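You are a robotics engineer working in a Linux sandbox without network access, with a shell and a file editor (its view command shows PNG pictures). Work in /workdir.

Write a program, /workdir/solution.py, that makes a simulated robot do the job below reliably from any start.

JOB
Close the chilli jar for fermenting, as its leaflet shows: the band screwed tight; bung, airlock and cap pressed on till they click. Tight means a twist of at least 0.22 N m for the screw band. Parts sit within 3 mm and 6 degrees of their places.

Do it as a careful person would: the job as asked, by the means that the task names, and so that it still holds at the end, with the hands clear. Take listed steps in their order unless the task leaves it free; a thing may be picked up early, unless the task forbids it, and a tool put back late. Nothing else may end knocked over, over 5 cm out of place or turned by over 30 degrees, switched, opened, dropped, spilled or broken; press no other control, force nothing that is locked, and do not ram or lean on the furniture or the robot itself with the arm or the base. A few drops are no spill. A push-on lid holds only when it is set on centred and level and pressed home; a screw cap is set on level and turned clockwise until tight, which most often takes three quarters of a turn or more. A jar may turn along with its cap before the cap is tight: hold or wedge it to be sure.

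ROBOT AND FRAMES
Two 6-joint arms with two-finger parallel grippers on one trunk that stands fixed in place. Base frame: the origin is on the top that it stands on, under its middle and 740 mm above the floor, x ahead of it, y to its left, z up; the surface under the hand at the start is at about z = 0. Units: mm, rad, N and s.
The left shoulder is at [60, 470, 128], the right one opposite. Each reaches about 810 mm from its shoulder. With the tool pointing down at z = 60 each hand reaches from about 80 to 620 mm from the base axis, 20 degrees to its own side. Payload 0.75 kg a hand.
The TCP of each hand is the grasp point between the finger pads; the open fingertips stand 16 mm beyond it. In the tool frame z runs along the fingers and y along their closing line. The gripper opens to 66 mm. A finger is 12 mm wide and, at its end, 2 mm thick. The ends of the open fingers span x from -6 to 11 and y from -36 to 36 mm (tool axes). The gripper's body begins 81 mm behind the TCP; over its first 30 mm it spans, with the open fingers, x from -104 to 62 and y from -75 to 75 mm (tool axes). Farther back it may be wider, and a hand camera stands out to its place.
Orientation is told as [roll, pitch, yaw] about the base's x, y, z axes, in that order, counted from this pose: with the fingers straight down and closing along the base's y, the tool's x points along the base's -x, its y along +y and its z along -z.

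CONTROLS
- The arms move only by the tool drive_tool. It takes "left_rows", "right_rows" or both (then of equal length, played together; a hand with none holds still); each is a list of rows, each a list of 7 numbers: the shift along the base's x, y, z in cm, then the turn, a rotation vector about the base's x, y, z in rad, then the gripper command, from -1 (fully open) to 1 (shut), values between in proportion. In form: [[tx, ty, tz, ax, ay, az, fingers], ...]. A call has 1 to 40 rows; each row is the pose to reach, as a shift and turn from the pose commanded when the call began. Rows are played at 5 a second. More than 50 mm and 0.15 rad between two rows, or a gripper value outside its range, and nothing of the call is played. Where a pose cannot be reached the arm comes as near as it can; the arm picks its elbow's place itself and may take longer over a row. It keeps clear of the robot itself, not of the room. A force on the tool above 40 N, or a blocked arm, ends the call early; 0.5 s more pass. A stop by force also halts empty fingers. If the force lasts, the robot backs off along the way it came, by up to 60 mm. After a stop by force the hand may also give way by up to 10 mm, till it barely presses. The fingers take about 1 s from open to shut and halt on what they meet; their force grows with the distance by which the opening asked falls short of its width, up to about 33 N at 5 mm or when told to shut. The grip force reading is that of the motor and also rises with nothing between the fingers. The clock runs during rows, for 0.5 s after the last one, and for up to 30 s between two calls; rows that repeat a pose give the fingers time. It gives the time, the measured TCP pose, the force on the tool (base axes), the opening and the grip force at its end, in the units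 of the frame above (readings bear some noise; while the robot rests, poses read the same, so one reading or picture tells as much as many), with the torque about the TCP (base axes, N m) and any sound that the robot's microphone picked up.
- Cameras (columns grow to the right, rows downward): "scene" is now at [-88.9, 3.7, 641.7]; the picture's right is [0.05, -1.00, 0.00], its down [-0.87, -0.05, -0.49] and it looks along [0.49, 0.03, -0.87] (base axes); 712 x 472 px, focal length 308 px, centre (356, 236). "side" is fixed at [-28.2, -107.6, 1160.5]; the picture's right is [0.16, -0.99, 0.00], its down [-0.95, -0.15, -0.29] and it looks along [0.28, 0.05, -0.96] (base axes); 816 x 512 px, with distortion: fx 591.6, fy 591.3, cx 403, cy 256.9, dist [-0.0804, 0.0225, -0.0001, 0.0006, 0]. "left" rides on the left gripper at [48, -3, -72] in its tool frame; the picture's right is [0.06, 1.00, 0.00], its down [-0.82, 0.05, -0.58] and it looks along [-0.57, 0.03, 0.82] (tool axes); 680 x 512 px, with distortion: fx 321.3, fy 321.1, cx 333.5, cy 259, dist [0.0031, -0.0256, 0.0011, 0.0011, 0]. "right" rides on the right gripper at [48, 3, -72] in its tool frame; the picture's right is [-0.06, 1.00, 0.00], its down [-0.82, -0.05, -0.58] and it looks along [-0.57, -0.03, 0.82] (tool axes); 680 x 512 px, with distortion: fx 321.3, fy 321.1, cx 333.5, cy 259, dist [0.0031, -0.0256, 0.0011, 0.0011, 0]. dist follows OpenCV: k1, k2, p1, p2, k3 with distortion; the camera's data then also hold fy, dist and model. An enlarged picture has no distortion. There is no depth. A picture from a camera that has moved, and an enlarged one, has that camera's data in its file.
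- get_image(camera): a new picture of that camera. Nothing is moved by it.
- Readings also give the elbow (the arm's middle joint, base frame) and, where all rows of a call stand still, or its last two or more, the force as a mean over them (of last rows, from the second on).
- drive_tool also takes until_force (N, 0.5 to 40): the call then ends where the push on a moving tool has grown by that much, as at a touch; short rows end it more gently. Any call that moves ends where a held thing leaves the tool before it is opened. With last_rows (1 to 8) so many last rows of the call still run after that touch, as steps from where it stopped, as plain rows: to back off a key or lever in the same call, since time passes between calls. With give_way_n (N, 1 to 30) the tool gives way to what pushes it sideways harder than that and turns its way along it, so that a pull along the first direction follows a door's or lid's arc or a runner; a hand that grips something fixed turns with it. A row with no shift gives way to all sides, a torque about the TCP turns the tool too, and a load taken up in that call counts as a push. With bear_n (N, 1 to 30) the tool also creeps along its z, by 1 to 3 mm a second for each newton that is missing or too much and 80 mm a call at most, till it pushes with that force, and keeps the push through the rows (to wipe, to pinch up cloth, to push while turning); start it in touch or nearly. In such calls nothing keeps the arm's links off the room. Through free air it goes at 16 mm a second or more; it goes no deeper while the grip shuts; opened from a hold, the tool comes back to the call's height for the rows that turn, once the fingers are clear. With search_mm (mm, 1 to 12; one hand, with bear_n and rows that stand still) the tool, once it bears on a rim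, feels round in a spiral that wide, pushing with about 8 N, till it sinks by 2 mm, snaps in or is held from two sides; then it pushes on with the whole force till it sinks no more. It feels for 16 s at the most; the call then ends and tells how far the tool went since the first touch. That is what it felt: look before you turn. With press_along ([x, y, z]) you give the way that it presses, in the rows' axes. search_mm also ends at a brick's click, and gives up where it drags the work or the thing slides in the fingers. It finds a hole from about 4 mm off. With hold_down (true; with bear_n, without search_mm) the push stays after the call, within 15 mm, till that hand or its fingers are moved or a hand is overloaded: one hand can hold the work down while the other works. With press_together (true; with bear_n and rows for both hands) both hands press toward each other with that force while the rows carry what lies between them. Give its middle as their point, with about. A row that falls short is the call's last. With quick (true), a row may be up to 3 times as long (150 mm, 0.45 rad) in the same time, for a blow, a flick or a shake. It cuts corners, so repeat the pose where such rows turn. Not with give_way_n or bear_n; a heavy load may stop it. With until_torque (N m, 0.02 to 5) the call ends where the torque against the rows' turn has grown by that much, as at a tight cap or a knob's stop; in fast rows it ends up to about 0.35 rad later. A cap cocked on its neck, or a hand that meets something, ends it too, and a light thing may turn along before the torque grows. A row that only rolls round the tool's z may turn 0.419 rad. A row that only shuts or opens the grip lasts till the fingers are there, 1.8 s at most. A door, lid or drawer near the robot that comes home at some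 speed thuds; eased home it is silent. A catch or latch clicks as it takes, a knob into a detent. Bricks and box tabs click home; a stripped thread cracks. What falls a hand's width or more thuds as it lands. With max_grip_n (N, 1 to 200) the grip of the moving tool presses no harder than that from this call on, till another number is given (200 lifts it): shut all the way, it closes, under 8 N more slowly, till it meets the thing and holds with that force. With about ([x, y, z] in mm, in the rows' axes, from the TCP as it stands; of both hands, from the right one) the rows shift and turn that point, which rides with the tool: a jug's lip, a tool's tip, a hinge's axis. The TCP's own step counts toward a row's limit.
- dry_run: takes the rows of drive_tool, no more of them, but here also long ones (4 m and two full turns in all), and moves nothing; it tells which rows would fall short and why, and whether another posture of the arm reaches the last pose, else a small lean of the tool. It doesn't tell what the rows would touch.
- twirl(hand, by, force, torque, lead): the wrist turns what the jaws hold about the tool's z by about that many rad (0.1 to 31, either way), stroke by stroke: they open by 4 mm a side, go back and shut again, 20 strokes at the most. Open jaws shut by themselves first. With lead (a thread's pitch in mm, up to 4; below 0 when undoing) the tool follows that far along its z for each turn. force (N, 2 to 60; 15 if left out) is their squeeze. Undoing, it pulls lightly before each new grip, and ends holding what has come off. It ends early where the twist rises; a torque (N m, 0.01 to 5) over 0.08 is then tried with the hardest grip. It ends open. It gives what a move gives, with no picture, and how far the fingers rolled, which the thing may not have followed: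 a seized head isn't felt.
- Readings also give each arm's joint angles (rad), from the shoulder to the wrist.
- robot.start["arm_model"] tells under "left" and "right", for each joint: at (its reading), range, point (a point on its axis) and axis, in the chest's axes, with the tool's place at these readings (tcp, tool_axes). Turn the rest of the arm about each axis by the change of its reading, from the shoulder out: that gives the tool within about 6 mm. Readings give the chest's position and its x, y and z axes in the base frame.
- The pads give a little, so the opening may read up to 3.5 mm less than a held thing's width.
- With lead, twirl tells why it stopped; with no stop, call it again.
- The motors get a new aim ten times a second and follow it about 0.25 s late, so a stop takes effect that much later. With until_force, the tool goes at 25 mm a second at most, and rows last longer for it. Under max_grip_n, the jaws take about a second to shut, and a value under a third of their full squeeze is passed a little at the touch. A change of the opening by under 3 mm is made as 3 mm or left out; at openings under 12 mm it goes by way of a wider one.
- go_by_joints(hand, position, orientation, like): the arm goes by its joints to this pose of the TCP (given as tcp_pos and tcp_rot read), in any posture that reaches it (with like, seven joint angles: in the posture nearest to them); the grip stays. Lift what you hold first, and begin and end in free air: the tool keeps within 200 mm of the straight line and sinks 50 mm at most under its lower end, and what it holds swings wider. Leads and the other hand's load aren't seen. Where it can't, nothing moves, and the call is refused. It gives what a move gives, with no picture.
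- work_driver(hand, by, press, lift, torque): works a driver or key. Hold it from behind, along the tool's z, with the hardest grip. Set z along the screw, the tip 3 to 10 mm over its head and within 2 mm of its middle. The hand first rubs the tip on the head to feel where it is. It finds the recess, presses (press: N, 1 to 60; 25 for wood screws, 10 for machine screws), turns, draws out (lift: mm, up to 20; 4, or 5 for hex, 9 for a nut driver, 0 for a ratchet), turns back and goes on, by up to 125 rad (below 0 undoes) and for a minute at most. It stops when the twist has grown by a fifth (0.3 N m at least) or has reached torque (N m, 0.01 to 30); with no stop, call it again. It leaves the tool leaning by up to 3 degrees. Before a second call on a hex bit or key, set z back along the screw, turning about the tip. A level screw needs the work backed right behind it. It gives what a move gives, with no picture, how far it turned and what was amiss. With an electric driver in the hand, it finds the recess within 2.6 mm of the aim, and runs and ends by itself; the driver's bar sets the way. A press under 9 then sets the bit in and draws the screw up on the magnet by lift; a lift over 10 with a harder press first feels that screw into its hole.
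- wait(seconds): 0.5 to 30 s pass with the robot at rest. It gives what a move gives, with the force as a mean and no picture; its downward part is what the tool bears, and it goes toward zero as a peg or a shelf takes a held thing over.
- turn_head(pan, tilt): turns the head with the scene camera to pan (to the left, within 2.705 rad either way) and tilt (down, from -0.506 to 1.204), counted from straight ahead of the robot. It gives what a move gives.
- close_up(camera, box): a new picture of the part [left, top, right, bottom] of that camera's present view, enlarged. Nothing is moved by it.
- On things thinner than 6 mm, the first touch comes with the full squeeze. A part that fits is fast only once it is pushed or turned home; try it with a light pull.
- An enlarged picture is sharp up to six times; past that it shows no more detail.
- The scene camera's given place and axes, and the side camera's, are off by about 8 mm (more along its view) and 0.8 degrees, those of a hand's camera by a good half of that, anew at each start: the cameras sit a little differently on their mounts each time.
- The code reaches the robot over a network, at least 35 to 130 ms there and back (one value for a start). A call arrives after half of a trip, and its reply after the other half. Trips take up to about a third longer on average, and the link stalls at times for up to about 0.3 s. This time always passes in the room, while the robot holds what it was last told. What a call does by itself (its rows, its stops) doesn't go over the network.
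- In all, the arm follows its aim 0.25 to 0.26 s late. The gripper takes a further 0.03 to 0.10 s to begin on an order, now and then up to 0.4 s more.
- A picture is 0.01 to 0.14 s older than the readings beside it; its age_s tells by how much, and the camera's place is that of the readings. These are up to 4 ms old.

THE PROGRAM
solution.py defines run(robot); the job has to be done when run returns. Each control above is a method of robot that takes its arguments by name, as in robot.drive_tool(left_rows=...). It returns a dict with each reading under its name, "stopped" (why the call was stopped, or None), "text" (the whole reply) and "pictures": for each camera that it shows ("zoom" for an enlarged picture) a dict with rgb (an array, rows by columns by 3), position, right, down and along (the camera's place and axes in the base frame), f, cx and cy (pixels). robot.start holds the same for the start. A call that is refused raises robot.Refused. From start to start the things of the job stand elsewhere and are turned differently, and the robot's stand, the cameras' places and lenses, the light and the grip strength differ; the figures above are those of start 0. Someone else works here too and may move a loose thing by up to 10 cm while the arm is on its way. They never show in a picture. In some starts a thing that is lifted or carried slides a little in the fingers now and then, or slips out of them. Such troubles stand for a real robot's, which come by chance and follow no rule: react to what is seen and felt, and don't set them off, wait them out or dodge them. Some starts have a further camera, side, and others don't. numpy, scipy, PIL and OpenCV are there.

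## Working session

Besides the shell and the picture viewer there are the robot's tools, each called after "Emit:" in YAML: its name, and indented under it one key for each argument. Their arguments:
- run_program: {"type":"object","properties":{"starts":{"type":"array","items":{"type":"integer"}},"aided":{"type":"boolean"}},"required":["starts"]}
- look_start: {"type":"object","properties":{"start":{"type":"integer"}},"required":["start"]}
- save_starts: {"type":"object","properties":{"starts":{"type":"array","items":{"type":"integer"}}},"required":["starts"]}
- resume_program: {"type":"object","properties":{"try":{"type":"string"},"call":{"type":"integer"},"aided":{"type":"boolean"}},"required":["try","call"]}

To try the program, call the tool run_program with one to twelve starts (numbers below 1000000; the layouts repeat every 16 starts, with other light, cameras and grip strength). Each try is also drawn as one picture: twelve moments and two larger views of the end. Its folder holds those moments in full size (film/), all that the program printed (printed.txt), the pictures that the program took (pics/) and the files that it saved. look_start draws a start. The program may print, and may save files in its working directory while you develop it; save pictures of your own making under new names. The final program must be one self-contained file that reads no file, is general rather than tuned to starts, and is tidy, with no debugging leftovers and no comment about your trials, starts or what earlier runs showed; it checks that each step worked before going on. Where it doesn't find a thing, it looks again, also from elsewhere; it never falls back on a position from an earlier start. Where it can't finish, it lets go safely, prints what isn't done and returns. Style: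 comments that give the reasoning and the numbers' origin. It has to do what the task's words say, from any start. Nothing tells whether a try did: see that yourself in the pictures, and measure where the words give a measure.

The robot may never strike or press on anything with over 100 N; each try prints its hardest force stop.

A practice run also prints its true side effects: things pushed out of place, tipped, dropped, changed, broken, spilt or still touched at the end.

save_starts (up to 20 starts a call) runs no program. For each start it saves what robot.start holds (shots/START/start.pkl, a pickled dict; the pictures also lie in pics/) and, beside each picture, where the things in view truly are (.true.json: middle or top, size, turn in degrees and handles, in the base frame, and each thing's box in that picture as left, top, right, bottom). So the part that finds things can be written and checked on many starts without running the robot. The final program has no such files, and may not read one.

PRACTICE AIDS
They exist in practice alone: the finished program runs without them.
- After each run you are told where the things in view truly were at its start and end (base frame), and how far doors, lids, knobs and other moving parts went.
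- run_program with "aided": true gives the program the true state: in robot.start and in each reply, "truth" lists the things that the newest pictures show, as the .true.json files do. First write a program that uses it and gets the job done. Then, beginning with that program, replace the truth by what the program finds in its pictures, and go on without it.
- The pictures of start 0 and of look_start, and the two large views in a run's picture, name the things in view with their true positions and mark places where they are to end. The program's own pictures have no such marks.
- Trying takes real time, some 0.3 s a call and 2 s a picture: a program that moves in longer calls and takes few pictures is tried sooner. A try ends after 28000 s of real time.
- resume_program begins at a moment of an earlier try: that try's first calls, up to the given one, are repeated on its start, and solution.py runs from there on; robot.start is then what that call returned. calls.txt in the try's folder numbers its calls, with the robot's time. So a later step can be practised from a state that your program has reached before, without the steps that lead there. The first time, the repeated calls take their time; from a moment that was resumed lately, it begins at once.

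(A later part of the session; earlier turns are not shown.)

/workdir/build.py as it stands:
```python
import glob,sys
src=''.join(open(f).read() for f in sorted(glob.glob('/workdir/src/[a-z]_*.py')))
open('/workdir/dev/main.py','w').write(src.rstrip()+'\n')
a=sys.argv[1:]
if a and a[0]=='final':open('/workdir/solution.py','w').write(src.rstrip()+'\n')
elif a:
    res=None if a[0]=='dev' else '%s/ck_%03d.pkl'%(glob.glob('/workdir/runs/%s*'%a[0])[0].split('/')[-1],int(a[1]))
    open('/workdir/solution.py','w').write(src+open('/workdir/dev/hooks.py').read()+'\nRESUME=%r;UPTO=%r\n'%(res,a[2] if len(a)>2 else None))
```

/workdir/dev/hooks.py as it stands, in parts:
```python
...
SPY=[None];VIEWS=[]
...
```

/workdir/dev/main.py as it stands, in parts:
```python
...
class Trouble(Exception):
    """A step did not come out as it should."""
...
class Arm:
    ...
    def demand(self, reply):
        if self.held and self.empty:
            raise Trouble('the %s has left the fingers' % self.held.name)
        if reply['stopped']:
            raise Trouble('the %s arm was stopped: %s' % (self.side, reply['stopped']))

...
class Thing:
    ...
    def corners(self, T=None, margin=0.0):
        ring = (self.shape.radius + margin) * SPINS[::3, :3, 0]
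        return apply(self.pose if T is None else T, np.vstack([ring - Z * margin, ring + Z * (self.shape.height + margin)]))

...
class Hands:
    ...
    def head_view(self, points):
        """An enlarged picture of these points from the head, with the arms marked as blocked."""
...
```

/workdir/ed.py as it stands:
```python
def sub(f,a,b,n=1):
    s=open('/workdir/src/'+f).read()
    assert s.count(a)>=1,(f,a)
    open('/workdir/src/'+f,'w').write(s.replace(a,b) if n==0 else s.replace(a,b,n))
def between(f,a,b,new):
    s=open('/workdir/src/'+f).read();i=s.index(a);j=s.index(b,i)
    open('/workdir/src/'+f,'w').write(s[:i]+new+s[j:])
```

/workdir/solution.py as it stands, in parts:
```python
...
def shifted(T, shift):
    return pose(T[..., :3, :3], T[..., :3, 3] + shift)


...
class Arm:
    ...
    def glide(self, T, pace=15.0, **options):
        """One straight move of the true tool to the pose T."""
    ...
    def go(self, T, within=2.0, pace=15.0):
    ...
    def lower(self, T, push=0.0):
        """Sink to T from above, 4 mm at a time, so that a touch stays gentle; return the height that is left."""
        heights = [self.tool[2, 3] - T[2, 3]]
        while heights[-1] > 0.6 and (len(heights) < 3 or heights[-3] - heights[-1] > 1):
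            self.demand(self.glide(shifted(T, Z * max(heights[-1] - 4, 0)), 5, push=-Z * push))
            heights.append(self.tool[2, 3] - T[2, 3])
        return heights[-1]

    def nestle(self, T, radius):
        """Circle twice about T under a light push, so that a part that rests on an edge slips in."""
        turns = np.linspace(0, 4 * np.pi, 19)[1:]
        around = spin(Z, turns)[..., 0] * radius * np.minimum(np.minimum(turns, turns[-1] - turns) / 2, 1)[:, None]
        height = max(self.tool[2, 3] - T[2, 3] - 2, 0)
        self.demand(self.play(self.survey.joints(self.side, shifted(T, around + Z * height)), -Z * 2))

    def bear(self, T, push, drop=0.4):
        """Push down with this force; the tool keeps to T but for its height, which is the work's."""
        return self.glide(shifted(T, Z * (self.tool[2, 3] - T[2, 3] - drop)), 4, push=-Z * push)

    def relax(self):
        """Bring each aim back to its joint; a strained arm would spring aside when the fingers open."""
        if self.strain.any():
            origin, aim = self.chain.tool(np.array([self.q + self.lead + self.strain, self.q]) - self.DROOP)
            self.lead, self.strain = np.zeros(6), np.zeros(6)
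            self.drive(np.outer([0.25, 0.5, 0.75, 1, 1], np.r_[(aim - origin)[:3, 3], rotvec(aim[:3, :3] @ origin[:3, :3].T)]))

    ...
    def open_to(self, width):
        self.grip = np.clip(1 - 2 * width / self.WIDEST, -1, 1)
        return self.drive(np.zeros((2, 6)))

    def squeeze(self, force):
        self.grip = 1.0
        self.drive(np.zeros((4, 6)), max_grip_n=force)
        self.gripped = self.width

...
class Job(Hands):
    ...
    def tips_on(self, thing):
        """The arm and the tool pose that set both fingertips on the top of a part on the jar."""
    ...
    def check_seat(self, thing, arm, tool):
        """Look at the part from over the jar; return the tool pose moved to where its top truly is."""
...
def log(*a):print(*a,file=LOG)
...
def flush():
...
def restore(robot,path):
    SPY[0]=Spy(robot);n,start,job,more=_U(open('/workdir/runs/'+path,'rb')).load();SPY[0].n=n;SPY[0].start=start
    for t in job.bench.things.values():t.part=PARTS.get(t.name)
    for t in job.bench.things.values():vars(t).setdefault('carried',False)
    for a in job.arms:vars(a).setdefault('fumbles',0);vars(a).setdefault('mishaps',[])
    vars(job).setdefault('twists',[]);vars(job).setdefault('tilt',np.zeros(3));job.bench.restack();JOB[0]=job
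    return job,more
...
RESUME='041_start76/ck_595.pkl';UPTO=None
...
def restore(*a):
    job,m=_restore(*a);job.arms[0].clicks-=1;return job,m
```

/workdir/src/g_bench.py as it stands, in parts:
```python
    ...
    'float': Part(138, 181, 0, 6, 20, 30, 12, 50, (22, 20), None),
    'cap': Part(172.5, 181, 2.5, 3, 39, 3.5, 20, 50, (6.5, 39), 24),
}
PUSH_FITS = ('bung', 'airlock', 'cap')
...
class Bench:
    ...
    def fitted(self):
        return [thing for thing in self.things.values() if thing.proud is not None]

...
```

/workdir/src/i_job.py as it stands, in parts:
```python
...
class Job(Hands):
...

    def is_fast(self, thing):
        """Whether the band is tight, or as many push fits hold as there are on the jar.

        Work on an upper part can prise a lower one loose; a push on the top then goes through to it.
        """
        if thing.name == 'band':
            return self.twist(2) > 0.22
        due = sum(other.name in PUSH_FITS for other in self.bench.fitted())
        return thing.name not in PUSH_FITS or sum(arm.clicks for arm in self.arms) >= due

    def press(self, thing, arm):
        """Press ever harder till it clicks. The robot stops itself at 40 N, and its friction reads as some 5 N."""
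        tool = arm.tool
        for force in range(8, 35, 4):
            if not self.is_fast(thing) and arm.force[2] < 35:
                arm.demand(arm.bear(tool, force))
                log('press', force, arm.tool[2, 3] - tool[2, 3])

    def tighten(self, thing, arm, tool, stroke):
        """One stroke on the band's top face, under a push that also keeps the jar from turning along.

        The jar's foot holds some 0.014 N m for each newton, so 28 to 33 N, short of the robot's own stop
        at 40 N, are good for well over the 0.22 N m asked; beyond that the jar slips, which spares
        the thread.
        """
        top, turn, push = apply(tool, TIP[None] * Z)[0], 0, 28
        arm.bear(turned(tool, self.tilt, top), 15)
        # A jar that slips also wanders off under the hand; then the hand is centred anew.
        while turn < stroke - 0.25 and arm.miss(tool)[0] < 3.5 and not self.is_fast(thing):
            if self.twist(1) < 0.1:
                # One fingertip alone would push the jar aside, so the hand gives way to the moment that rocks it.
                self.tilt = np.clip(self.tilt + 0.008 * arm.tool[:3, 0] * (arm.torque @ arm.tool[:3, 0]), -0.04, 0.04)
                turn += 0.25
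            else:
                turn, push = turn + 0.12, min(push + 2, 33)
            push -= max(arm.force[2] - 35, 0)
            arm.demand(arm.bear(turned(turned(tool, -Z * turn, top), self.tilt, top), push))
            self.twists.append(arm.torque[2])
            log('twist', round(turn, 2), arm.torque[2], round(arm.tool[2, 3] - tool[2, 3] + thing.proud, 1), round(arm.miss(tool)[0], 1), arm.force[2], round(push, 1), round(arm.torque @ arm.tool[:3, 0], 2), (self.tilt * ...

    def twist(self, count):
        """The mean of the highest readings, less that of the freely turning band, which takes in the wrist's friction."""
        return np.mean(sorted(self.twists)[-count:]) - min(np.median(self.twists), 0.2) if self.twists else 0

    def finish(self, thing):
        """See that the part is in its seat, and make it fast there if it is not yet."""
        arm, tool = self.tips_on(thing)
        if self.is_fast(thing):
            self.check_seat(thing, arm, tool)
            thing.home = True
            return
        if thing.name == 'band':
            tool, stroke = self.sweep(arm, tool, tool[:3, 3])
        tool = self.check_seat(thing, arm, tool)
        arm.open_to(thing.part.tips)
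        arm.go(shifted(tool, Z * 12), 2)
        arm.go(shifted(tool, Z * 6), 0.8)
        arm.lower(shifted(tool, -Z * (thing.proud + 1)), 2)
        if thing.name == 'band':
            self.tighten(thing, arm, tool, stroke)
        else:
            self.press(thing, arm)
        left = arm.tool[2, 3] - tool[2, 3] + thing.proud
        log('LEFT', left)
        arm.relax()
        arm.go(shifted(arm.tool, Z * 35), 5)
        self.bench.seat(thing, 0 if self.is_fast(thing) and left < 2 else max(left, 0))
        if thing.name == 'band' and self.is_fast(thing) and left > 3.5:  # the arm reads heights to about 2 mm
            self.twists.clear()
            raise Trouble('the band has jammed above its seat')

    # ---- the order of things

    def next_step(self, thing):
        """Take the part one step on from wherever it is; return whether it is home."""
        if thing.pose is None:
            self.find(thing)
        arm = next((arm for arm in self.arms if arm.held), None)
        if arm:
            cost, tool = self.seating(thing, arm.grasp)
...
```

```bash
cd /workdir; grep -a "^press\|heard\|TROUBLE\|^LEFT\|^CHECK " runs/043_start76/log.txt | sed -E 's/([0-9]\.[0-9]{2})[0-9]+/\1/g; s/ +/ /g' | cut -c1-170
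```

```text
CHECK cap [ 0.02 -0.02 -0.05] 0.57 0 0.90
press 8 -0.24
press 12 -0.33
press 16 -0.32
press 20 -0.46
press 24 -0.56
press 28 -0.58
press 32 -0.67
LEFT -0.74
CHECK cap [ 0.03 -0.03 -0.04] 0.60 0 0.90
press 8 0.13
press 12 -0.20
press 16 -0.30
press 20 -0.51
press 24 -0.61
press 28 -0.61
press 32 -0.75
LEFT -0.68
CHECK cap [ 0.03 -0.02 -0.01] 0.55 0 0.90
press 8 -0.33
press 12 -0.41
press 16 -0.35
press 20 -0.49
press 24 -0.59
press 28 -0.54
press 32 -0.69
LEFT -0.81
CHECK cap [0.05 0.01 0.06] 0.56 0 0.90
press 8 -0.36
press 12 -0.41
press 16 -0.52
press 20 -0.30
press 24 -0.30
press 28 -0.36
LEFT -0.37
CHECK cap [ 0.06 -0. 0.03] 0.58 0 0.90
press 8 -0.28
press 12 -0.26
press 16 -0.43
press 20 -0.39
press 24 -0.47
press 28 -0.57
press 32 -0.73
LEFT -0.76
CHECK cap [0.07 0.01 0.07] 0.62 0 0.89
press 8 -0.19
press 12 -0.27
press 16 -0.38
press 20 -0.48
press 24 -0.49
press 28 -0.54
TROUBLE the left arm was stopped: stopped in row 6 (left hand): the force on the tool passed its limit at 40 N (the readings are from after the stop); the commanded pose 
CHECK cap [ 0.13 0.06 -0.26] 0.83 0 0.91
press 8 -0.16
press 12 -0.13
press 16 -0.13
press 20 -0.22
press 24 -0.29
press 28 -0.28
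LEFT -0.20
CHECK cap [ 0.14 0.07 -0.3 ] 0.85 0 0.90
press 8 0.05
press 12 0.04
press 16 -0.05
press 20 -0.07
press 24 -0.17
press 28 -0.21
press 32 -0.16
LEFT -0.25
CHECK cap [ 0.14 0.07 -0.29] 0.83 0 0.91
press 8 -0.06
press 12 -0.05
press 16 -0.14
press 20 -0.11
press 24 -0.07
press 28 -0.18
LEFT -0.44
CHECK cap [ 0.14 0.08 -0.3 ] 0.84 0 0.90
press 8 0.17
press 12 0.17
press 16 0.07
press 20 0.02
press 24 0.02
press 28 -0.08
press 32 -0.43
LEFT -0.51
CHECK cap [ 0.14 0.09 -0.32] 0.78 0 0.91
press 8 -0.24
press 12 -0.24
press 16 -0.24
press 20 -0.31
press 24 -0.60
press 28 -0.64
press 32 -0.60
LEFT -0.42
CHECK cap [ 0.13 0.09 -0.29] 0.80 0 0.91
press 8 -0.32
press 12 -0.42
press 16 -0.42
press 20 -0.41
press 24 -0.52
press 28 -0.28
press 32 -0.35
LEFT -0.18
CHECK cap [ 0.14 0.1 -0.32] 0.84 0 0.90
press 8 -0.00
press 12 -0.25
press 16 -0.25
press 20 -0.26
press 24 -0.31
press 28 -0.41
LEFT -0.59
CHECK cap [ 0.14 0.09 -0.32] 0.83 0 0.91
press 8 0.01
press 12 0.01
press 16 0.22
press 20 0.21
press 24 0.15
press 28 0.06
press 32 0.08
LEFT -0.21
CHECK cap [ 0.14 0.1 -0.33] 0.82 0 0.91
press 8 -0.16
press 12 -0.19
press 16 -0.17
press 20 -0.27
press 24 -0.24
press 28 -0.21
LEFT -0.28
CHECK cap [ 0.14 0.11 -0.34] 0.87 0 0.90
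press 8 0.11
press 12 0.11
press 16 0.02
press 20 0.08
press 24 0.02
press 28 0.02
press 32 -0.02
LEFT -0.20
CHECK cap [ 0.13 0.12 -0.33] 0.83 0 0.90
press 8 -0.38
press 12 -0.46
press 16 -0.50
press 20 -0.50
press 24 -0.57
press 28 -0.45
press 32 -0.56
LEFT -0.43
CHECK cap [ 0.14 0.12 -0.34] 0.85 0 0.90
press 8 -0.09
press 12 -0.27
press 16 -0.36
press 20 -0.32
press 24 -0.43
press 28 -0.40
press 32 -0.37
LEFT -0.43
CHECK cap [ 0.13 0.12 -0.33] 0.83 0 0.91
press 8 -0.21
press 12 -0.17
press 16 -0.25
press 20 -0.32
press 24 -0.39
press 28 -0.39
press 32 -0.31
LEFT -0.40
CHECK cap [ 0.13 0.12 -0.35] 0.85 0 0.90
press 8 -0.14
press 12 -0.24
press 16 -0.31
press 20 -0.40
press 24 -0.45
press 28 -0.55
press 32 -0.60
LEFT -0.54
CHECK cap [ 0.13 0.13 -0.34] 0.83 0 0.90
press 8 0.18
press 12 0.08
press 16 -0.06
press 20 -0.03
press 24 -0.10
press 28 -0.16
press 32 -0.39
LEFT -0.49
CHECK cap [ 0.14 0.13 -0.37] 0.84 0 0.90
press 8 -0.28
press 12 -0.29
press 16 -0.36
press 20 -0.44
press 24 -0.54
press 28 -0.54
TROUBLE the left arm was stopped: stopped in row 6 (left hand): the force on the tool passed its limit at 40 N (the readings are from after the stop); the commanded pose 
CHECK cap [0.08 0.04 0.18] 0.60 0 0.89
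press 8 0.03
press 12 -0.06
press 16 -0.35
press 20 -0.45
press 24 -0.59
press 28 -0.64
TROUBLE the left arm was stopped: stopped in row 6 (left hand): the force on the tool passed its limit at 41 N (the readings are from after the stop); the commanded pose 
CHECK cap [ 0.08 0.12 -0.26] 0.79 0 0.87
press 8 -0.21
press 12 -0.33
press 16 -0.32
press 20 -0.39
press 24 -0.46
press 28 -0.55
press 32 -0.61
LEFT -0.46
CHECK cap [ 0.08 0.12 -0.26] 0.87 0 0.87
press 8 -0.16
press 12 -0.24
press 16 -0.20
press 20 -0.37
press 24 -0.45
LEFT -0.54
CHECK cap [ 0.08 0.13 -0.28] 0.84 0 0.88
press 8 -0.04
press 12 -0.15
press 16 -0.05
press 20 -0.15
press 24 -0.18
press 28 -0.18
press 32 -0.66
LEFT -0.74
CHECK cap [ 0.08 0.11 -0.23] 0.87 0 0.88
press 8 -0.09
press 12 -0.19
press 16 0.06
press 20 0.09
press 24 -0.00
press 28 -0.26
press 32 -0.26
LEFT -0.50
CHECK cap [ 0.08 0.15 -0.3 ] 0.87 0 0.87
press 8 -0.04
press 12 -0.04
press 16 -0.15
press 20 -0.12
press 24 -0.22
press 28 -0.18
LEFT -0.31
CHECK cap [ 0.08 0.13 -0.28] 0.83 0 0.88
press 8 -0.28
press 12 -0.27
press 16 -0.33
press 20 -0.43
press 24 -0.30
press 28 -0.38
LEFT -0.33
CHECK cap [ 0.07 0.14 -0.28] 0.80 0 0.88
press 8 -0.08
press 12 -0.12
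press 16 -0.29
press 20 -0.39
press 24 -0.44
press 28 -0.49
press 32 -0.55
LEFT -0.61
CHECK cap [ 0.08 0.13 -0.28] 0.87 0 0.88
press 8 -0.07
press 12 0.06
press 16 0.10
press 20 0.07
press 24 0.00
press 28 -0.07
press 32 -0.13
LEFT -0.49
CHECK cap [ 0.07 0.12 -0.26] 0.85 0 0.88
press 8 -0.41
press 12 -0.39
press 16 -0.49
press 20 -0.52
press 24 -0.52
press 28 -0.59
LEFT -0.56
CHECK cap [ 0.08 0.12 -0.25] 0.87 0 0.87
press 8 0.01
press 12 0.02
press 16 -0.06
press 20 -0.13
press 24 -0.12
press 28 -0.12
press 32 -0.29
LEFT -0.39
CHECK cap [ 0.08 0.12 -0.26] 0.88 0 0.88
press 8 -0.20
press 12 -0.28
press 16 -0.38
press 20 -0.33
press 24 -0.42
press 28 -0.19
press 32 -0.25
LEFT -0.35
CHECK cap [ 0.08 0.11 -0.25] 0.83 0 0.88
press 8 0.03
press 12 -0.22
press 16 -0.29
press 20 -0.35
press 24 -0.35
press 28 -0.19
TROUBLE the left arm was stopped: stopped in row 5 (left hand): the force on the tool passed its limit at 40 N (the readings are from after the stop); the commanded pose 
CHECK cap [0.11 0.04 0.23] 0.67 0 0.87
press 8 -0.05
press 12 -0.14
press 16 -0.20
press 20 -0.19
press 24 -0.35
press 28 -0.41
press 32 -0.41
LEFT -0.48
CHECK cap [0.11 0.04 0.23] 0.68 0 0.87
press 8 -0.11
press 12 -0.16
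press 16 -0.14
press 20 -0.17
press 24 -0.26
press 28 -0.34
TROUBLE the left arm was stopped: stopped in row 6 (left hand): the force on the tool passed its limit at 40 N (the readings are from after the stop); the commanded pose 
CHECK cap [ 0.08 0.11 -0.2 ] 0.98 0 0.90
press 8 -0.18
press 12 -0.25
press 16 -0.52
press 20 -0.52
press 24 -0.58
press 28 -0.71
LEFT -0.65
CHECK cap [ 0.08 0.12 -0.2 ] 0.95 0 0.91
press 8 -0.24
press 12 -0.33
press 16 -0.34
press 20 -0.34
press 24 -0.35
press 28 -0.33
press 32 -0.33
LEFT -0.30
CHECK cap [ 0.07 0.12 -0.22] 0.90 0 0.90
press 8 -0.07
press 12 -0.12
press 16 -0.10
press 20 -0.22
press 24 -0.19
press 28 -0.29
press 32 -0.27
LEFT -0.40
TROUBLE forty steps did not bring it home
```

```bash
cd /workdir && python3 build.py 041_start76 595 && cat >> solution.py <<'EOF'
def run(robot):
    job,_=restore(robot,RESUME);b=job.bench;cap=b.things['cap']
    try:
        arm,tool=job.tips_on(cap)
        tool=job.check_seat(cap,arm,tool)
        g=shifted(tool,-Z*9)
        def lift(h,back=True):
            arm.open_to(56);arm.go(shifted(g,Z*15),1);arm.lower(g);arm.squeeze(20);g0=arm.tool
            for k in np.arange(2,h+1,2):
                arm.glide(shifted(g0,Z*k),5,push=Z*0);log('X up',k,(arm.tool-g0)[:3,3],arm.force)
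            if back:
                arm.lower(g0);log('X back',(arm.tool-g0)[:3,3]);arm.relax();arm.open_to(56);arm.go(shifted(tool,Z*12),5)
        def land():
            arm.open_to(24);arm.go(shifted(tool,Z*6),1);arm.lower(shifted(tool,-Z*2),2)
        def press():
            c=arm.clicks;t=arm.tool
            for f in range(8,33,4):
                if arm.clicks<=c and arm.force[2]<34:arm.bear(t,f);log('X press',f,(arm.tool-tool)[:3,3])
            return arm.clicks>c
        def off():arm.relax();arm.go(shifted(arm.tool,Z*12),5)
        ok=False
        for h in (2,4,8):
            if not ok:
                log('X lift',h);lift(h);land();ok=press();off()
        if ok:
            land();t=arm.tool;c=arm.clicks;arm.bear(t,12)
            for d in (1,2,3,4,5):
                if arm.clicks==c:arm.bear(shifted(t,Y*d),12);log('X drag',d,(arm.tool-t)[:3,3],arm.force)
            off();tool=job.check_seat(cap,arm,tool);g=shifted(tool,-Z*9)
            if arm.clicks<c:
                land();ok=press();off()
        log('X final',ok,arm.clicks);lift(10,False)
    except Exception:traceback.print_exc()
    flush()
EOF
```

```text
(no output)
```

Emit:
resume_program:
  try: "041_start76"
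  call: 595

```text
start 76: the program ran to its end; ended at 1081 s after 112 calls; force stops 0; side effects: fj cap is still touched; picture: runs/044_start76/film.png
truly, at the start (base frame, mm): chilli jar middle [197.0, 215.0, 53.0], turned -112.0 degrees; stoneware weight middle [415.0, 395.0, 11.0], turned 55.0 degrees; rubber seal middle [202.0, 383.0, 18.0], turned 80.0 degrees; lid insert middle [311.0, 129.0, 9.0], turned -51.0 degrees; airlock float middle [420.0, 85.0, 18.0], turned 27.0 degrees; screw band middle [305.0, 413.0, 10.0], turned 116.0 degrees; rubber bung middle [437.0, 241.0, 9.0], turned -78.0 degrees; airlock middle [182.0, 80.0, 16.0], turned -144.0 degrees; airlock cap middle [229.0, -147.0, 7.0], turned 158.0 degrees; oak stave middle [377.0, -425.0, 49.0], turned 180.0 degrees; oak stave middle [377.0, -387.0, 49.0], turned 180.0 degrees; oak stave middle [423.0, -425.0, 49.0], turned 180.0 degrees; oak stave middle [377.0, -349.0, 49.0], turned 180.0 degrees; oak stave middle [423.0, -387.0, 49.0], turned 180.0 degrees; seal rest middle [202.0, 383.0, 8.0], turned 80.0 degrees; top hoop middle [255.0, -470.0, 7.0], turned 90.0 degrees
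truly, at the end (base frame, mm): chilli jar middle [206.0, 226.0, 53.0], turned -145.0 degrees; lid insert middle [206.0, 225.0, 112.0], turned -99.0 degrees; airlock float middle [207.0, 228.0, 166.0], turned -6.0 degrees; screw band middle [206.0, 226.0, 105.0], turned 18.0 degrees; rubber bung middle [206.0, 227.0, 131.0], turned -135.0 degrees; airlock middle [207.0, 227.0, 158.0], turned 175.0 degrees; airlock cap middle [207.0, 227.0, 188.0], turned -170.0 degrees; seal rest middle [201.0, 384.0, 8.0], turned 80.0 degrees; oak stave middle [377.0, -425.0, 49.0], turned 180.0 degrees; oak stave middle [377.0, -387.0, 49.0], turned 180.0 degrees; oak stave middle [423.0, -425.0, 49.0], turned 180.0 degrees; oak stave middle [377.0, -349.0, 49.0], turned 180.0 degrees; oak stave middle [423.0, -387.0, 49.0], turned 180.0 degrees; top hoop middle [255.0, -470.0, 7.0], turned 90.0 degrees; oak stave middle [423.0, -349.0, 49.0], turned 180.0 degrees; wing nut middle [260.0, -355.0, 11.0], turned -180.0 degrees
```

```bash
cd /workdir; grep -a "^X\|heard\|TROUBLE" runs/044_start76/log.txt | sed -E 's/([0-9]\.[0-9]{2})[0-9]+/\1/g; s/ +/ /g' | cut -c1-170
```

```text
X lift 2
X up 2 [-0.19 0.24 2.31] [-1. 1.8 -5.2]
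X back [ 0.1 -0.32 1.23]
X press 8 [1.13 1.62 0.67]
X press 12 [1.31 2.43 0.73]
X press 16 [1.22 2.84 0.53]
X press 20 [ 1.53 2.81 -0.53]
X press 24 [ 1.51 2.41 -0.66]
X lift 4
X up 2 [-0.5 0.06 2.88] [-1.2 1. -4.6]
X up 4 [-0.2 -0.74 6.02] [-2.7 3.7 -4.8]
X back [ 0.28 -0.69 0.89]
X press 8 [1.03 1.31 0.87]
X press 12 [1.76 2.41 0.73]
X press 16 [1.61 2.52 0.45]
X press 20 [ 1.21 2.21 -0.58]
X press 24 [ 1.41 2.31 -0.67]
X lift 8
X up 2 [-0.49 0.33 0.58] [-1.3 1. -5.7]
X up 4 [-0.78 0.36 3.5 ] [-0.6 0.6 -4.7]
X up 6 [-0.68 0.18 5.42] [-0.4 -0.8 -5.7]
X up 8 [-0.66 0.4 7.55] [-0.6 0.3 -4.7]
X back [0.09 0.22 1.1 ]
X press 8 [0.76 0.44 0.63]
X press 12 [1.18 1.35 0.56]
X press 16 [1.29 1.23 0.49]
X press 20 [ 1.58 1.03 -0.33]
X press 24 [ 1.58 0.91 -0.42]
X press 28 [ 1.7 1.09 -0.48]
X final False 3
X up 2 [-0.02 0.36 0.34] [-3.6 4.4 -4.5]
X up 4 [0.5 0.69 2.79] [ 0.2 -0.9 -5.4]
X up 6 [0.32 0.8 5.73] [ 0.2 -1.5 -4.6]
X up 8 [-0.15 1.64 7.56] [ 0.4 0.9 -5.2]
X up 10 [0.05 1.86 9.38] [-3.7 5. -4.4]
```

```bash
cd /workdir
ls runs/041_start78/ck_* | tail -3; tail -3 runs/041_start78/calls.txt; cat > dev/xp.py <<'EOF'
class XP:
    def __init__(s,robot):
        s.job,_=restore(robot,RESUME);s.b=s.job.bench;s.cap=s.b.things['cap']
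        s.arm,s.tool=s.job.tips_on(s.cap);s.see()
    def see(s):
        s.tool=s.job.check_seat(s.cap,s.arm,s.job.tips_on(s.cap)[1])
    def lift(s,h,back=True):
        arm,g=s.arm,shifted(s.tool,-Z*9)
        arm.open_to(56);arm.go(shifted(g,Z*15),1);arm.lower(g);arm.squeeze(20);g0=arm.tool
        for k in np.arange(3,h+1,3):
            arm.glide(shifted(g0,Z*k),5,push=Z*0);log('X up',k,(arm.tool-g0)[:3,3],arm.force)
        s.job.head_view(s.b.jar.corners(shifted(s.b.jar.pose,Z*50),margin=30));log('X pic',SPY[0].n)
        if back:
            arm.lower(g0);log('X back',(arm.tool-g0)[:3,3]);arm.relax();arm.open_to(56);arm.go(shifted(s.tool,Z*12),5)
    def land(s,w=24):
        s.arm.open_to(w);s.arm.go(shifted(s.tool,Z*6),1);s.arm.lower(shifted(s.tool,-Z*2),2)
    def press(s):
        arm=s.arm;c=arm.clicks;t=arm.tool
        for f in range(8,33,4):
            if arm.clicks<=c and arm.force[2]<34:arm.bear(t,f);log('X press',f,(arm.tool-s.tool)[:3,3])
        return arm.clicks>c
    def drag(s,way,force,ds):
        arm=s.arm;t=arm.tool;c=arm.clicks;arm.bear(t,force)
        for d in ds:
            if arm.clicks==c:arm.bear(shifted(t,way*d),force);log('X drag',force,d,(arm.tool-t)[:3,3],arm.force)
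        return arm.clicks<c
    def off(s):s.arm.relax();s.arm.go(shifted(s.arm.tool,Z*12),5)
EOF
```

```text
runs/041_start78/ck_433.pkl
runs/041_start78/ck_457.pkl
runs/041_start78/ck_473.pkl
476 742.1 s close_up
477 746.3 s drive_tool
478 748.0 s drive_tool
```

```bash
cd /workdir && python3 build.py 041_start78 473 && cat dev/xp.py >> solution.py && cat >> solution.py <<'EOF'
def run(robot):
    try:
        x=XP(robot)
        log('X control');x.lift(9);x.see()
        x.land();popped=x.drag(Y,14,(1,2,3,4.5,6,8))
        if not popped:
            x.off();x.see();x.land();popped=x.drag(-X,24,(1,2,3,4.5,6,8))
        x.off();x.see();log('X popped',popped,x.arm.clicks)
        if popped and x.arm.clicks<3:
            x.land();x.press();x.off()
        x.lift(9,False)
    except Exception:traceback.print_exc()
    flush()
EOF
```

```text
(no output)
```

Emit:
resume_program:
  try: "041_start78"
  call: 473

```text
start 78: the program ran to its end; ended at 812 s after 49 calls; force stops 0; side effects: fj cap is still touched; picture: runs/045_start78/film.png
truly, at the start (base frame, mm): chilli jar middle [177.0, 111.0, 53.0], turned 52.0 degrees; stoneware weight middle [249.0, 228.0, 11.0], turned 142.0 degrees; rubber seal middle [339.0, 400.0, 18.0], turned 80.0 degrees; lid insert middle [280.0, 62.0, 9.0], turned -156.0 degrees; airlock float middle [122.0, 25.0, 18.0], turned 111.0 degrees; screw band middle [336.0, 212.0, 10.0], turned 120.0 degrees; rubber bung middle [374.0, 241.0, 9.0], turned -87.0 degrees; airlock middle [452.0, 278.0, 16.0], turned 131.0 degrees; airlock cap middle [182.0, -176.0, 7.0], turned -148.0 degrees; oak stave middle [377.0, -425.0, 49.0], turned 180.0 degrees; oak stave middle [377.0, -387.0, 49.0], turned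 180.0 degrees; oak stave middle [423.0, -425.0, 49.0], turned 180.0 degrees; oak stave middle [377.0, -349.0, 49.0], turned 180.0 degrees; oak stave middle [423.0, -387.0, 49.0], turned 180.0 degrees; top hoop middle [255.0, -470.0, 7.0], turned 90.0 degrees; oak stave middle [423.0, -349.0, 49.0], turned 180.0 degrees
truly, at the end (base frame, mm): chilli jar middle [169.0, 113.0, 57.0], turned 40.0 degrees; stoneware weight middle [171.0, 113.0, 95.0], turned 85.0 degrees; rubber seal middle [169.0, 112.0, 110.0], turned 21.0 degrees; lid insert middle [169.0, 112.0, 116.0], turned 162.0 degrees; airlock float middle [169.0, 114.0, 160.0], turned -147.0 degrees; screw band middle [170.0, 112.0, 108.0], turned -14.0 degrees; rubber bung middle [169.0, 112.0, 126.0], turned 171.0 degrees; airlock middle [170.0, 112.0, 152.0], turned 45.0 degrees; airlock cap middle [170.0, 112.0, 183.0], turned 60.0 degrees; oak stave middle [377.0, -425.0, 49.0], turned 180.0 degrees; airlock holder middle [370.0, -15.0, 13.0], turned -90.0 degrees; oak stave middle [377.0, -387.0, 49.0], turned 180.0 degrees; oak stave middle [423.0, -425.0, 49.0], turned 180.0 degrees; oak stave middle [377.0, -349.0, 49.0], turned 180.0 degrees; top hoop middle [255.0, -470.0, 7.0], turned 90.0 degrees; oak stave middle [423.0, -387.0, 49.0], turned 180.0 degrees
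```

```bash
cd /workdir; grep -a "^X\|heard\|TROUBLE" runs/045_start78/log.txt | sed -E 's/([0-9]\.[0-9]{2})[0-9]+/\1/g; s/ +/ /g' | cut -c1-170
```

```text
X control
X up 3 [-0.57 1.79 -0.04] [-1.4 5.1 -7.1]
X up 6 [-1.08 1.89 0.66] [ 0. 2.2 -10.5]
X up 9 [-0.99 1.8 3.55] [ -1.1 2.6 -10.3]
X pic 490
X back [-0.79 -0.52 -0.04]
 #506 t789 l n6 [-2.36 2.06 6.92] p [177.1, 105.5, 200.3] F [3.4, -7.4, 13.7] T [-0.05, -0.07, -0.14] w 24.4 0.1 heard: pop heard=pop
X drag 14 1 [-0.33 1.61 -0.19] [ 3.4 -7.4 13.7]
 #507 t791 l n5 [ 5.72 -2.8 12.17] p [177.9, 105.2, 200.5] F [1.5, -4.5, 1.5] T [0.09, 0.09, -0.01] w 24.4 0.1 heard: snap heard=snap
X popped True 3
X up 3 [-0.27 1.91 0.53] [ -1.6 4.5 -10.5]
X up 6 [-0.19 2.61 1.61] [ -2. 6.3 -10.8]
X up 9 [-0.89 2.18 3.59] [ -1.1 4.5 -11.4]
X pic 522
```

```bash
cd /workdir
python3 build.py 041_start76 595 && cat dev/xp.py >> solution.py && cat >> solution.py <<'EOF'
def run(robot):
    try:
        x=XP(robot);arm=x.arm;g=shifted(x.tool,-Z*9)
        arm.open_to(56);arm.go(shifted(g,Z*15),1);arm.lower(g);arm.squeeze(20);g0=arm.tool
        arm.glide(shifted(g0,Z*10),5,push=Z*0);arm.go(shifted(g0,Z*40),3);log('X out',(arm.tool-g0)[:3,3])
        arm.go(shifted(g0,Z*12),0.6)
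        left=arm.lower(g0);log('X left',left)
        for r in (1.5,2.5):
            if left>3.5:arm.nestle(g0,r);left=arm.lower(g0);log('X left',left)
        arm.relax();arm.open_to(56);arm.go(shifted(x.tool,Z*12),5)
        if left<3.5:
            x.land(14);log('X snapped',x.press());x.off()
        x.lift(9,False)
    except Exception:traceback.print_exc()
    flush()
EOF
```

```text
(no output)
```

Emit:
resume_program:
  try: "041_start76"
  call: 595

```text
start 76: the program ran to its end; ended at 994 s after 60 calls; force stops 0; side effects: fj cap is still touched; picture: runs/046_start76/film.png
truly, at the start (base frame, mm): chilli jar middle [197.0, 215.0, 53.0], turned -112.0 degrees; stoneware weight middle [415.0, 395.0, 11.0], turned 55.0 degrees; rubber seal middle [202.0, 383.0, 18.0], turned 80.0 degrees; lid insert middle [311.0, 129.0, 9.0], turned -51.0 degrees; airlock float middle [420.0, 85.0, 18.0], turned 27.0 degrees; screw band middle [305.0, 413.0, 10.0], turned 116.0 degrees; rubber bung middle [437.0, 241.0, 9.0], turned -78.0 degrees; airlock middle [182.0, 80.0, 16.0], turned -144.0 degrees; airlock cap middle [229.0, -147.0, 7.0], turned 158.0 degrees; oak stave middle [377.0, -425.0, 49.0], turned 180.0 degrees; oak stave middle [377.0, -387.0, 49.0], turned 180.0 degrees; oak stave middle [423.0, -425.0, 49.0], turned 180.0 degrees; oak stave middle [377.0, -349.0, 49.0], turned 180.0 degrees; oak stave middle [423.0, -387.0, 49.0], turned 180.0 degrees; seal rest middle [202.0, 383.0, 8.0], turned 80.0 degrees; top hoop middle [255.0, -470.0, 7.0], turned 90.0 degrees
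truly, at the end (base frame, mm): chilli jar middle [206.0, 226.0, 53.0], turned -145.0 degrees; stoneware weight middle [207.0, 226.0, 91.0], turned 53.0 degrees; lid insert middle [206.0, 225.0, 112.0], turned -99.0 degrees; airlock float middle [204.0, 228.0, 164.0], turned -5.0 degrees; screw band middle [206.0, 226.0, 105.0], turned 18.0 degrees; rubber bung middle [205.0, 226.0, 130.0], turned -134.0 degrees; airlock middle [205.0, 227.0, 156.0], turned 175.0 degrees; airlock cap middle [205.0, 227.0, 187.0], turned -170.0 degrees; seal rest middle [201.0, 384.0, 8.0], turned 80.0 degrees; oak stave middle [377.0, -425.0, 49.0], turned 180.0 degrees; oak stave middle [377.0, -387.0, 49.0], turned 180.0 degrees; oak stave middle [423.0, -425.0, 49.0], turned 180.0 degrees; oak stave middle [377.0, -349.0, 49.0], turned 180.0 degrees; oak stave middle [423.0, -387.0, 49.0], turned 180.0 degrees; top hoop middle [255.0, -470.0, 7.0], turned 90.0 degrees; oak stave middle [423.0, -349.0, 49.0], turned 180.0 degrees
```

```bash
cd /workdir; d=$(ls -d runs/*_start76 | tail -1); echo $d; grep -a "^X\|heard\|TROUBLE" $d/log.txt | sed -E 's/([0-9]\.[0-9]{2})[0-9]+/\1/g; s/ +/ /g' | cut -c1-170
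```

```text
runs/046_start76
X out [-0.24 -0.57 40.98]
X left 1.67
X press 8 [ 3.07 -1.09 1.03]
X press 12 [ 3.5 -0.6 0.98]
X press 16 [ 4.18 -0.72 0.69]
X press 20 [5.16 0.83 0.56]
X press 24 [ 3.04 -1.53 -0.43]
X press 28 [ 3.15 -1.13 -0.4 ]
X press 32 [ 3.46 -1.04 -0.48]
X snapped False
X up 3 [-0.09 0.54 1.4 ] [-0.4 2.1 -4.6]
X up 6 [0.05 0.54 4.18] [ 0.7 1.1 -6.1]
X up 9 [-1.15 1.13 7.94] [-0.4 -0.2 -4.9]
X pic 655
```

```bash
cd /workdir
cat > tmp/t4.py <<'EOF'
import re,glob,numpy as np
for d in sorted(glob.glob('/workdir/runs/03[346]_*')+glob.glob('/workdir/runs/041_*')):
    L=open(d+'/log.txt',errors='ignore').read().split('\n');part=None;calls=[]
    for l in L:
        if l.startswith('STEP'):part=l.split()[1]
        m=re.match(r'\s+#(\d+).* p \[(.*?)\] F \[(.*?)\]',l)
        if m:calls.append((part,int(m[1]),np.array(eval(m[2])),np.array(eval(m[3])),'snap' in l,'pop' in l))
    out=d[-7:]
    for i,c in enumerate(calls):
        if c[4] and c[0]!='bung':
            dl=lambda j:np.hypot(*(calls[j][2]-calls[j-1][2])[:2])
            out+=f' | {c[0]} prev {dl(i-1):.1f} now {dl(i):.1f} dz {(c[2]-calls[i-1][2])[2]:.1f} next {dl(i+1):.1f} Fz {c[3][2]:.0f} Fxy {np.hypot(*c[3][:2]):.0f}'+(' POP' if c[5] else '')
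    print(out)
EOF
python3 tmp/t4.py
```

```text
start56 | airlock prev 0.5 now 0.5 dz -0.8 next 1.4 Fz 23 Fxy 5 | cap prev 0.6 now 0.4 dz -1.0 next 0.0 Fz 12 Fxy 1
start58
start61 | airlock prev 0.1 now 0.4 dz -1.0 next 1.5 Fz 18 Fxy 3 | cap prev 0.1 now 0.4 dz -1.2 next 0.7 Fz 9 Fxy 1
start62 | airlock prev 0.2 now 0.4 dz -0.8 next 1.0 Fz 14 Fxy 5 | cap prev 1.0 now 0.4 dz -1.0 next 1.8 Fz 16 Fxy 5
start63 | airlock prev 0.3 now 0.3 dz -1.0 next 0.8 Fz 19 Fxy 2 | cap prev 0.6 now 1.0 dz -1.1 next 0.5 Fz 10 Fxy 2
start69 | airlock prev 0.4 now 0.5 dz -1.2 next 0.4 Fz 18 Fxy 0 | cap prev 0.1 now 0.5 dz -1.2 next 0.4 Fz 12 Fxy 2
start52 | airlock prev 1.5 now 0.9 dz -0.6 next 0.4 Fz 20 Fxy 8 | cap prev 0.8 now 0.5 dz -1.2 next 0.3 Fz 11 Fxy 1
start54 | airlock prev 0.8 now 0.2 dz -1.1 next 1.4 Fz 17 Fxy 2 | cap prev 0.2 now 0.5 dz -1.2 next 0.3 Fz 10 Fxy 3
start57 | airlock prev 0.4 now 0.6 dz -1.1 next 1.3 Fz 17 Fxy 2 | cap prev 0.2 now 0.6 dz -1.2 next 1.4 Fz 10 Fxy 2
start59
start71 | airlock prev 0.1 now 0.3 dz -1.0 next 0.4 Fz 16 Fxy 4 | cap prev 0.6 now 0.2 dz -1.0 next 1.5 Fz 12 Fxy 6
start74 | airlock prev 0.2 now 1.0 dz -1.0 next 1.1 Fz 18 Fxy 3 | cap prev 0.4 now 0.8 dz -1.0 next 1.5 Fz 8 Fxy 3
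start60 | airlock prev 0.3 now 0.7 dz -1.0 next 0.3 Fz 23 Fxy 4 | cap prev 0.7 now 0.1 dz -0.9 next 0.2 Fz 13 Fxy 2
start64 | airlock prev 0.1 now 0.8 dz -1.0 next 0.2 Fz 19 Fxy 4 | cap prev 0.6 now 0.2 dz -1.2 next 0.1 Fz 16 Fxy 4
start65 | airlock prev 1.8 now 1.0 dz -0.9 next 0.1 Fz 14 Fxy 3 | cap prev 0.8 now 0.3 dz -1.3 next 0.4 Fz 12 Fxy 1
start66 | airlock prev 0.1 now 0.8 dz -1.0 next 0.2 Fz 21 Fxy 3 | cap prev 0.2 now 0.5 dz -0.9 next 0.2 Fz 17 Fxy 2
start67
start75 | airlock prev 0.9 now 0.6 dz -0.9 next 0.3 Fz 14 Fxy 3 | cap prev 0.2 now 1.0 dz -0.9 next 0.2 Fz 9 Fxy 2
start76 | airlock prev 0.1 now 0.2 dz -1.0 next 0.5 Fz 13 Fxy 3 | cap prev 0.2 now 1.2 dz -1.3 next 0.4 Fz 17 Fxy 2 POP
start77 | airlock prev 0.4 now 0.5 dz -1.1 next 0.2 Fz 20 Fxy 5 | cap prev 0.3 now 0.0 dz -0.1 next 3.3 Fz 1 Fxy 4 | cap prev 1.0 now 0.3 dz 0.0 next 0.4 Fz 8 Fxy 5
start78 | airlock prev 0.5 now 0.3 dz -0.7 next 0.4 Fz 18 Fxy 0 | cap prev 0.1 now 0.3 dz -1.2 next 0.1 Fz 14 Fxy 4
start79 | airlock prev 0.3 now 0.2 dz -0.8 next 0.2 Fz 20 Fxy 5 | cap prev 0.1 now 0.4 dz -0.8 next 1.1 Fz 16 Fxy 4
start80 | airlock prev 0.6 now 0.7 dz -1.0 next 0.2 Fz 15 Fxy 1 | cap prev 0.0 now 0.7 dz -1.4 next 0.2 Fz 14 Fxy 3
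start81 | airlock prev 1.1 now 0.4 dz -0.7 next 1.3 Fz 15 Fxy 3 | cap prev 0.1 now 0.6 dz -1.0 next 1.3 Fz 17 Fxy 4
start83 | airlock prev 0.0 now 0.2 dz -0.6 next 0.3 Fz 16 Fxy 6 | cap prev 1.1 now 0.8 dz -0.7 next 0.2 Fz 13 Fxy 2
start85 | airlock prev 0.1 now 0.4 dz -0.9 next 0.2 Fz 20 Fxy 3 | cap prev 0.1 now 0.6 dz -1.2 next 0.3 Fz 11 Fxy 4
start87 | airlock prev 0.5 now 0.7 dz -1.0 next 0.2 Fz 16 Fxy 3 | cap prev 0.4 now 1.0 dz -1.0 next 1.3 Fz 15 Fxy 2
start88 | airlock prev 0.5 now 0.1 dz -0.7 next 0.3 Fz 16 Fxy 3 | cap prev 0.1 now 0.1 dz 0.0 next 16.2 Fz 2 Fxy 7 | cap prev 0.3 now 0.3 dz 0.0 next 0.1 Fz 34 Fxy 5
start89 | airlock prev 0.1 now 0.5 dz -0.9 next 0.1 Fz 20 Fxy 2 | cap prev 0.2 now 0.5 dz -1.3 next 0.4 Fz 8 Fxy 1
start90 | airlock prev 0.4 now 0.4 dz -0.9 next 1.1 Fz 17 Fxy 1 | cap prev 0.1 now 1.5 dz -0.8 next 1.3 Fz 9 Fxy 1
```

```bash
cd /workdir && cat > tmp/e.py <<'EOF'
from ed import *
sub('g_bench.py',"(6.5, 39), 24),","(6.5, 39), 4),")
between('i_job.py',"    def is_fast(","    def tighten(",'''    def is_fast(self, thing):
        """Whether the band is tight, or as many push fits hold as there are on the jar."""
        if thing.name == 'band':
            return self.twist(2) > 0.22
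        due = sum(other.name in PUSH_FITS for other in self.bench.fitted())
        return thing.name not in PUSH_FITS or sum(arm.clicks for arm in self.arms) >= due

    def press(self, thing, arm):
        """Press ever harder till it clicks, and no harder: the fits below could be prised loose.

        The robot stops itself at 40 N, and its friction reads as some 5 N.
        """
        tool = arm.tool
        for force in range(6, 35, 2):
            if not self.is_fast(thing) and arm.force[2] < 35:
                arm.demand(arm.bear(tool, force))
                log('press', force, arm.tool[2, 3] - tool[2, 3])

''')
between('i_job.py',"        if thing.name == 'band' and self.is_fast(thing) and left > 3.5","    # ---- the order",'''        if thing.name in PUSH_FITS and not self.is_fast(thing):
            raise Trouble('the %s has not clicked, or a fit below it has come loose' % thing.name)
        if thing.name == 'band' and self.is_fast(thing) and left > 3.5:  # the arm reads heights to about 2 mm
            self.twists.clear()
            raise Trouble('the band has jammed above its seat')

''')
EOF
PYTHONPATH=. python3 tmp/e.py && python3 build.py dev && sed -n '/def check_seat/,/# ---- the order/p' src/i_job.py
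```

```text
    def check_seat(self, thing, arm, tool):
        """Look at the part from over the jar; return the tool pose moved to where its top truly is."""
        bench, top = self.bench, thing.pose[:3, 3] + Z * thing.shape.height
        self.use(arm)
        self.travel(arm, shifted(tool, Z * 35))
        arm.open_to(Arm.WIDEST)
        view = arm.look(np.vstack([thing.corners(margin=10), bench.jar.corners()[8:]]))
        jar = self.measure(view, bench.jar)
        clicked = thing.name in PUSH_FITS and self.is_fast(thing)  # that tells more surely than a picture
        if not clicked and not bench.on_jar(view, thing, jar, 0.2):
            thing.former = bench.jar.former
            bench.forget(thing)
        if thing.proud is None:
            raise Trouble('the %s is not in its seat' % thing.name)
        return shifted(tool, (apply(jar, Z[None] * top[2])[0] - top) * [1, 1, 0])

    def is_fast(self, thing):
        """Whether the band is tight, or as many push fits hold as there are on the jar."""
        if thing.name == 'band':
            return self.twist(2) > 0.22
        due = sum(other.name in PUSH_FITS for other in self.bench.fitted())
        return thing.name not in PUSH_FITS or sum(arm.clicks for arm in self.arms) >= due

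    def press(self, thing, arm):
        """Press ever harder till it clicks, and no harder: the fits below could be prised loose.

        The robot stops itself at 40 N, and its friction reads as some 5 N.
        """
        tool = arm.tool
        for force in range(6, 35, 2):
            if not self.is_fast(thing) and arm.force[2] < 35:
                arm.demand(arm.bear(tool, force))
                log('press', force, arm.tool[2, 3] - tool[2, 3])

    def tighten(self, thing, arm, tool, stroke):
        """One stroke on the band's top face, under a push that also keeps the jar from turning along.

        The jar's foot holds some 0.014 N m for each newton, so 28 to 33 N, short of the robot's own stop
        at 40 N, are good for well over the 0.22 N m asked; beyond that the jar slips, which spares
        the thread.
        """
        top, turn, push = apply(tool, TIP[None] * Z)[0], 0, 28
        arm.bear(turned(tool, self.tilt, top), 15)
        # A jar that slips also wanders off under the hand; then the hand is centred anew.
        while turn < stroke - 0.25 and arm.miss(tool)[0] < 3.5 and not self.is_fast(thing):
            if self.twist(1) < 0.1:
                # One fingertip alone would push the jar aside, so the hand gives way to the moment that rocks it.
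                self.tilt = np.clip(self.tilt + 0.008 * arm.tool[:3, 0] * (arm.torque @ arm.tool[:3, 0]), -0.04, 0.04)
                turn += 0.25
            else:
                turn, push = turn + 0.12, min(push + 2, 33)
            push -= max(arm.force[2] - 35, 0)
            arm.demand(arm.bear(turned(turned(tool, -Z * turn, top), self.tilt, top), push))
            self.twists.append(arm.torque[2])
            log('twist', round(turn, 2), arm.torque[2], round(arm.tool[2, 3] - tool[2, 3] + thing.proud, 1), round(arm.miss(tool)[0], 1), arm.force[2], round(push, 1), round(arm.torque @ arm.tool[:3, 0], 2), (self.tilt * 1000).round())

    def twist(self, count):
        """The mean of the highest readings, less that of the freely turning band, which takes in the wrist's friction."""
        return np.mean(sorted(self.twists)[-count:]) - min(np.median(self.twists), 0.2) if self.twists else 0

    def finish(self, thing):
        """See that the part is in its seat, and make it fast there if it is not yet."""
        arm, tool = self.tips_on(thing)
        if self.is_fast(thing):
            self.check_seat(thing, arm, tool)
            thing.home = True
            return
        if thing.name == 'band':
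            tool, stroke = self.sweep(arm, tool, tool[:3, 3])
        tool = self.check_seat(thing, arm, tool)
        arm.open_to(thing.part.tips)
        arm.go(shifted(tool, Z * 12), 2)
        arm.go(shifted(tool, Z * 6), 0.8)
        arm.lower(shifted(tool, -Z * (thing.proud + 1)), 2)
        if thing.name == 'band':
            self.tighten(thing, arm, tool, stroke)
        else:
            self.press(thing, arm)
        left = arm.tool[2, 3] - tool[2, 3] + thing.proud
        log('LEFT', left)
        arm.relax()
        arm.go(shifted(arm.tool, Z * 35), 5)
        self.bench.seat(thing, 0 if self.is_fast(thing) and left < 2 else max(left, 0))
        if thing.name in PUSH_FITS and not self.is_fast(thing):
            raise Trouble('the %s has not clicked, or a fit below it has come loose' % thing.name)
        if thing.name == 'band' and self.is_fast(thing) and left > 3.5:  # the arm reads heights to about 2 mm
            self.twists.clear()
            raise Trouble('the band has jammed above its seat')

    # ---- the order of things
```

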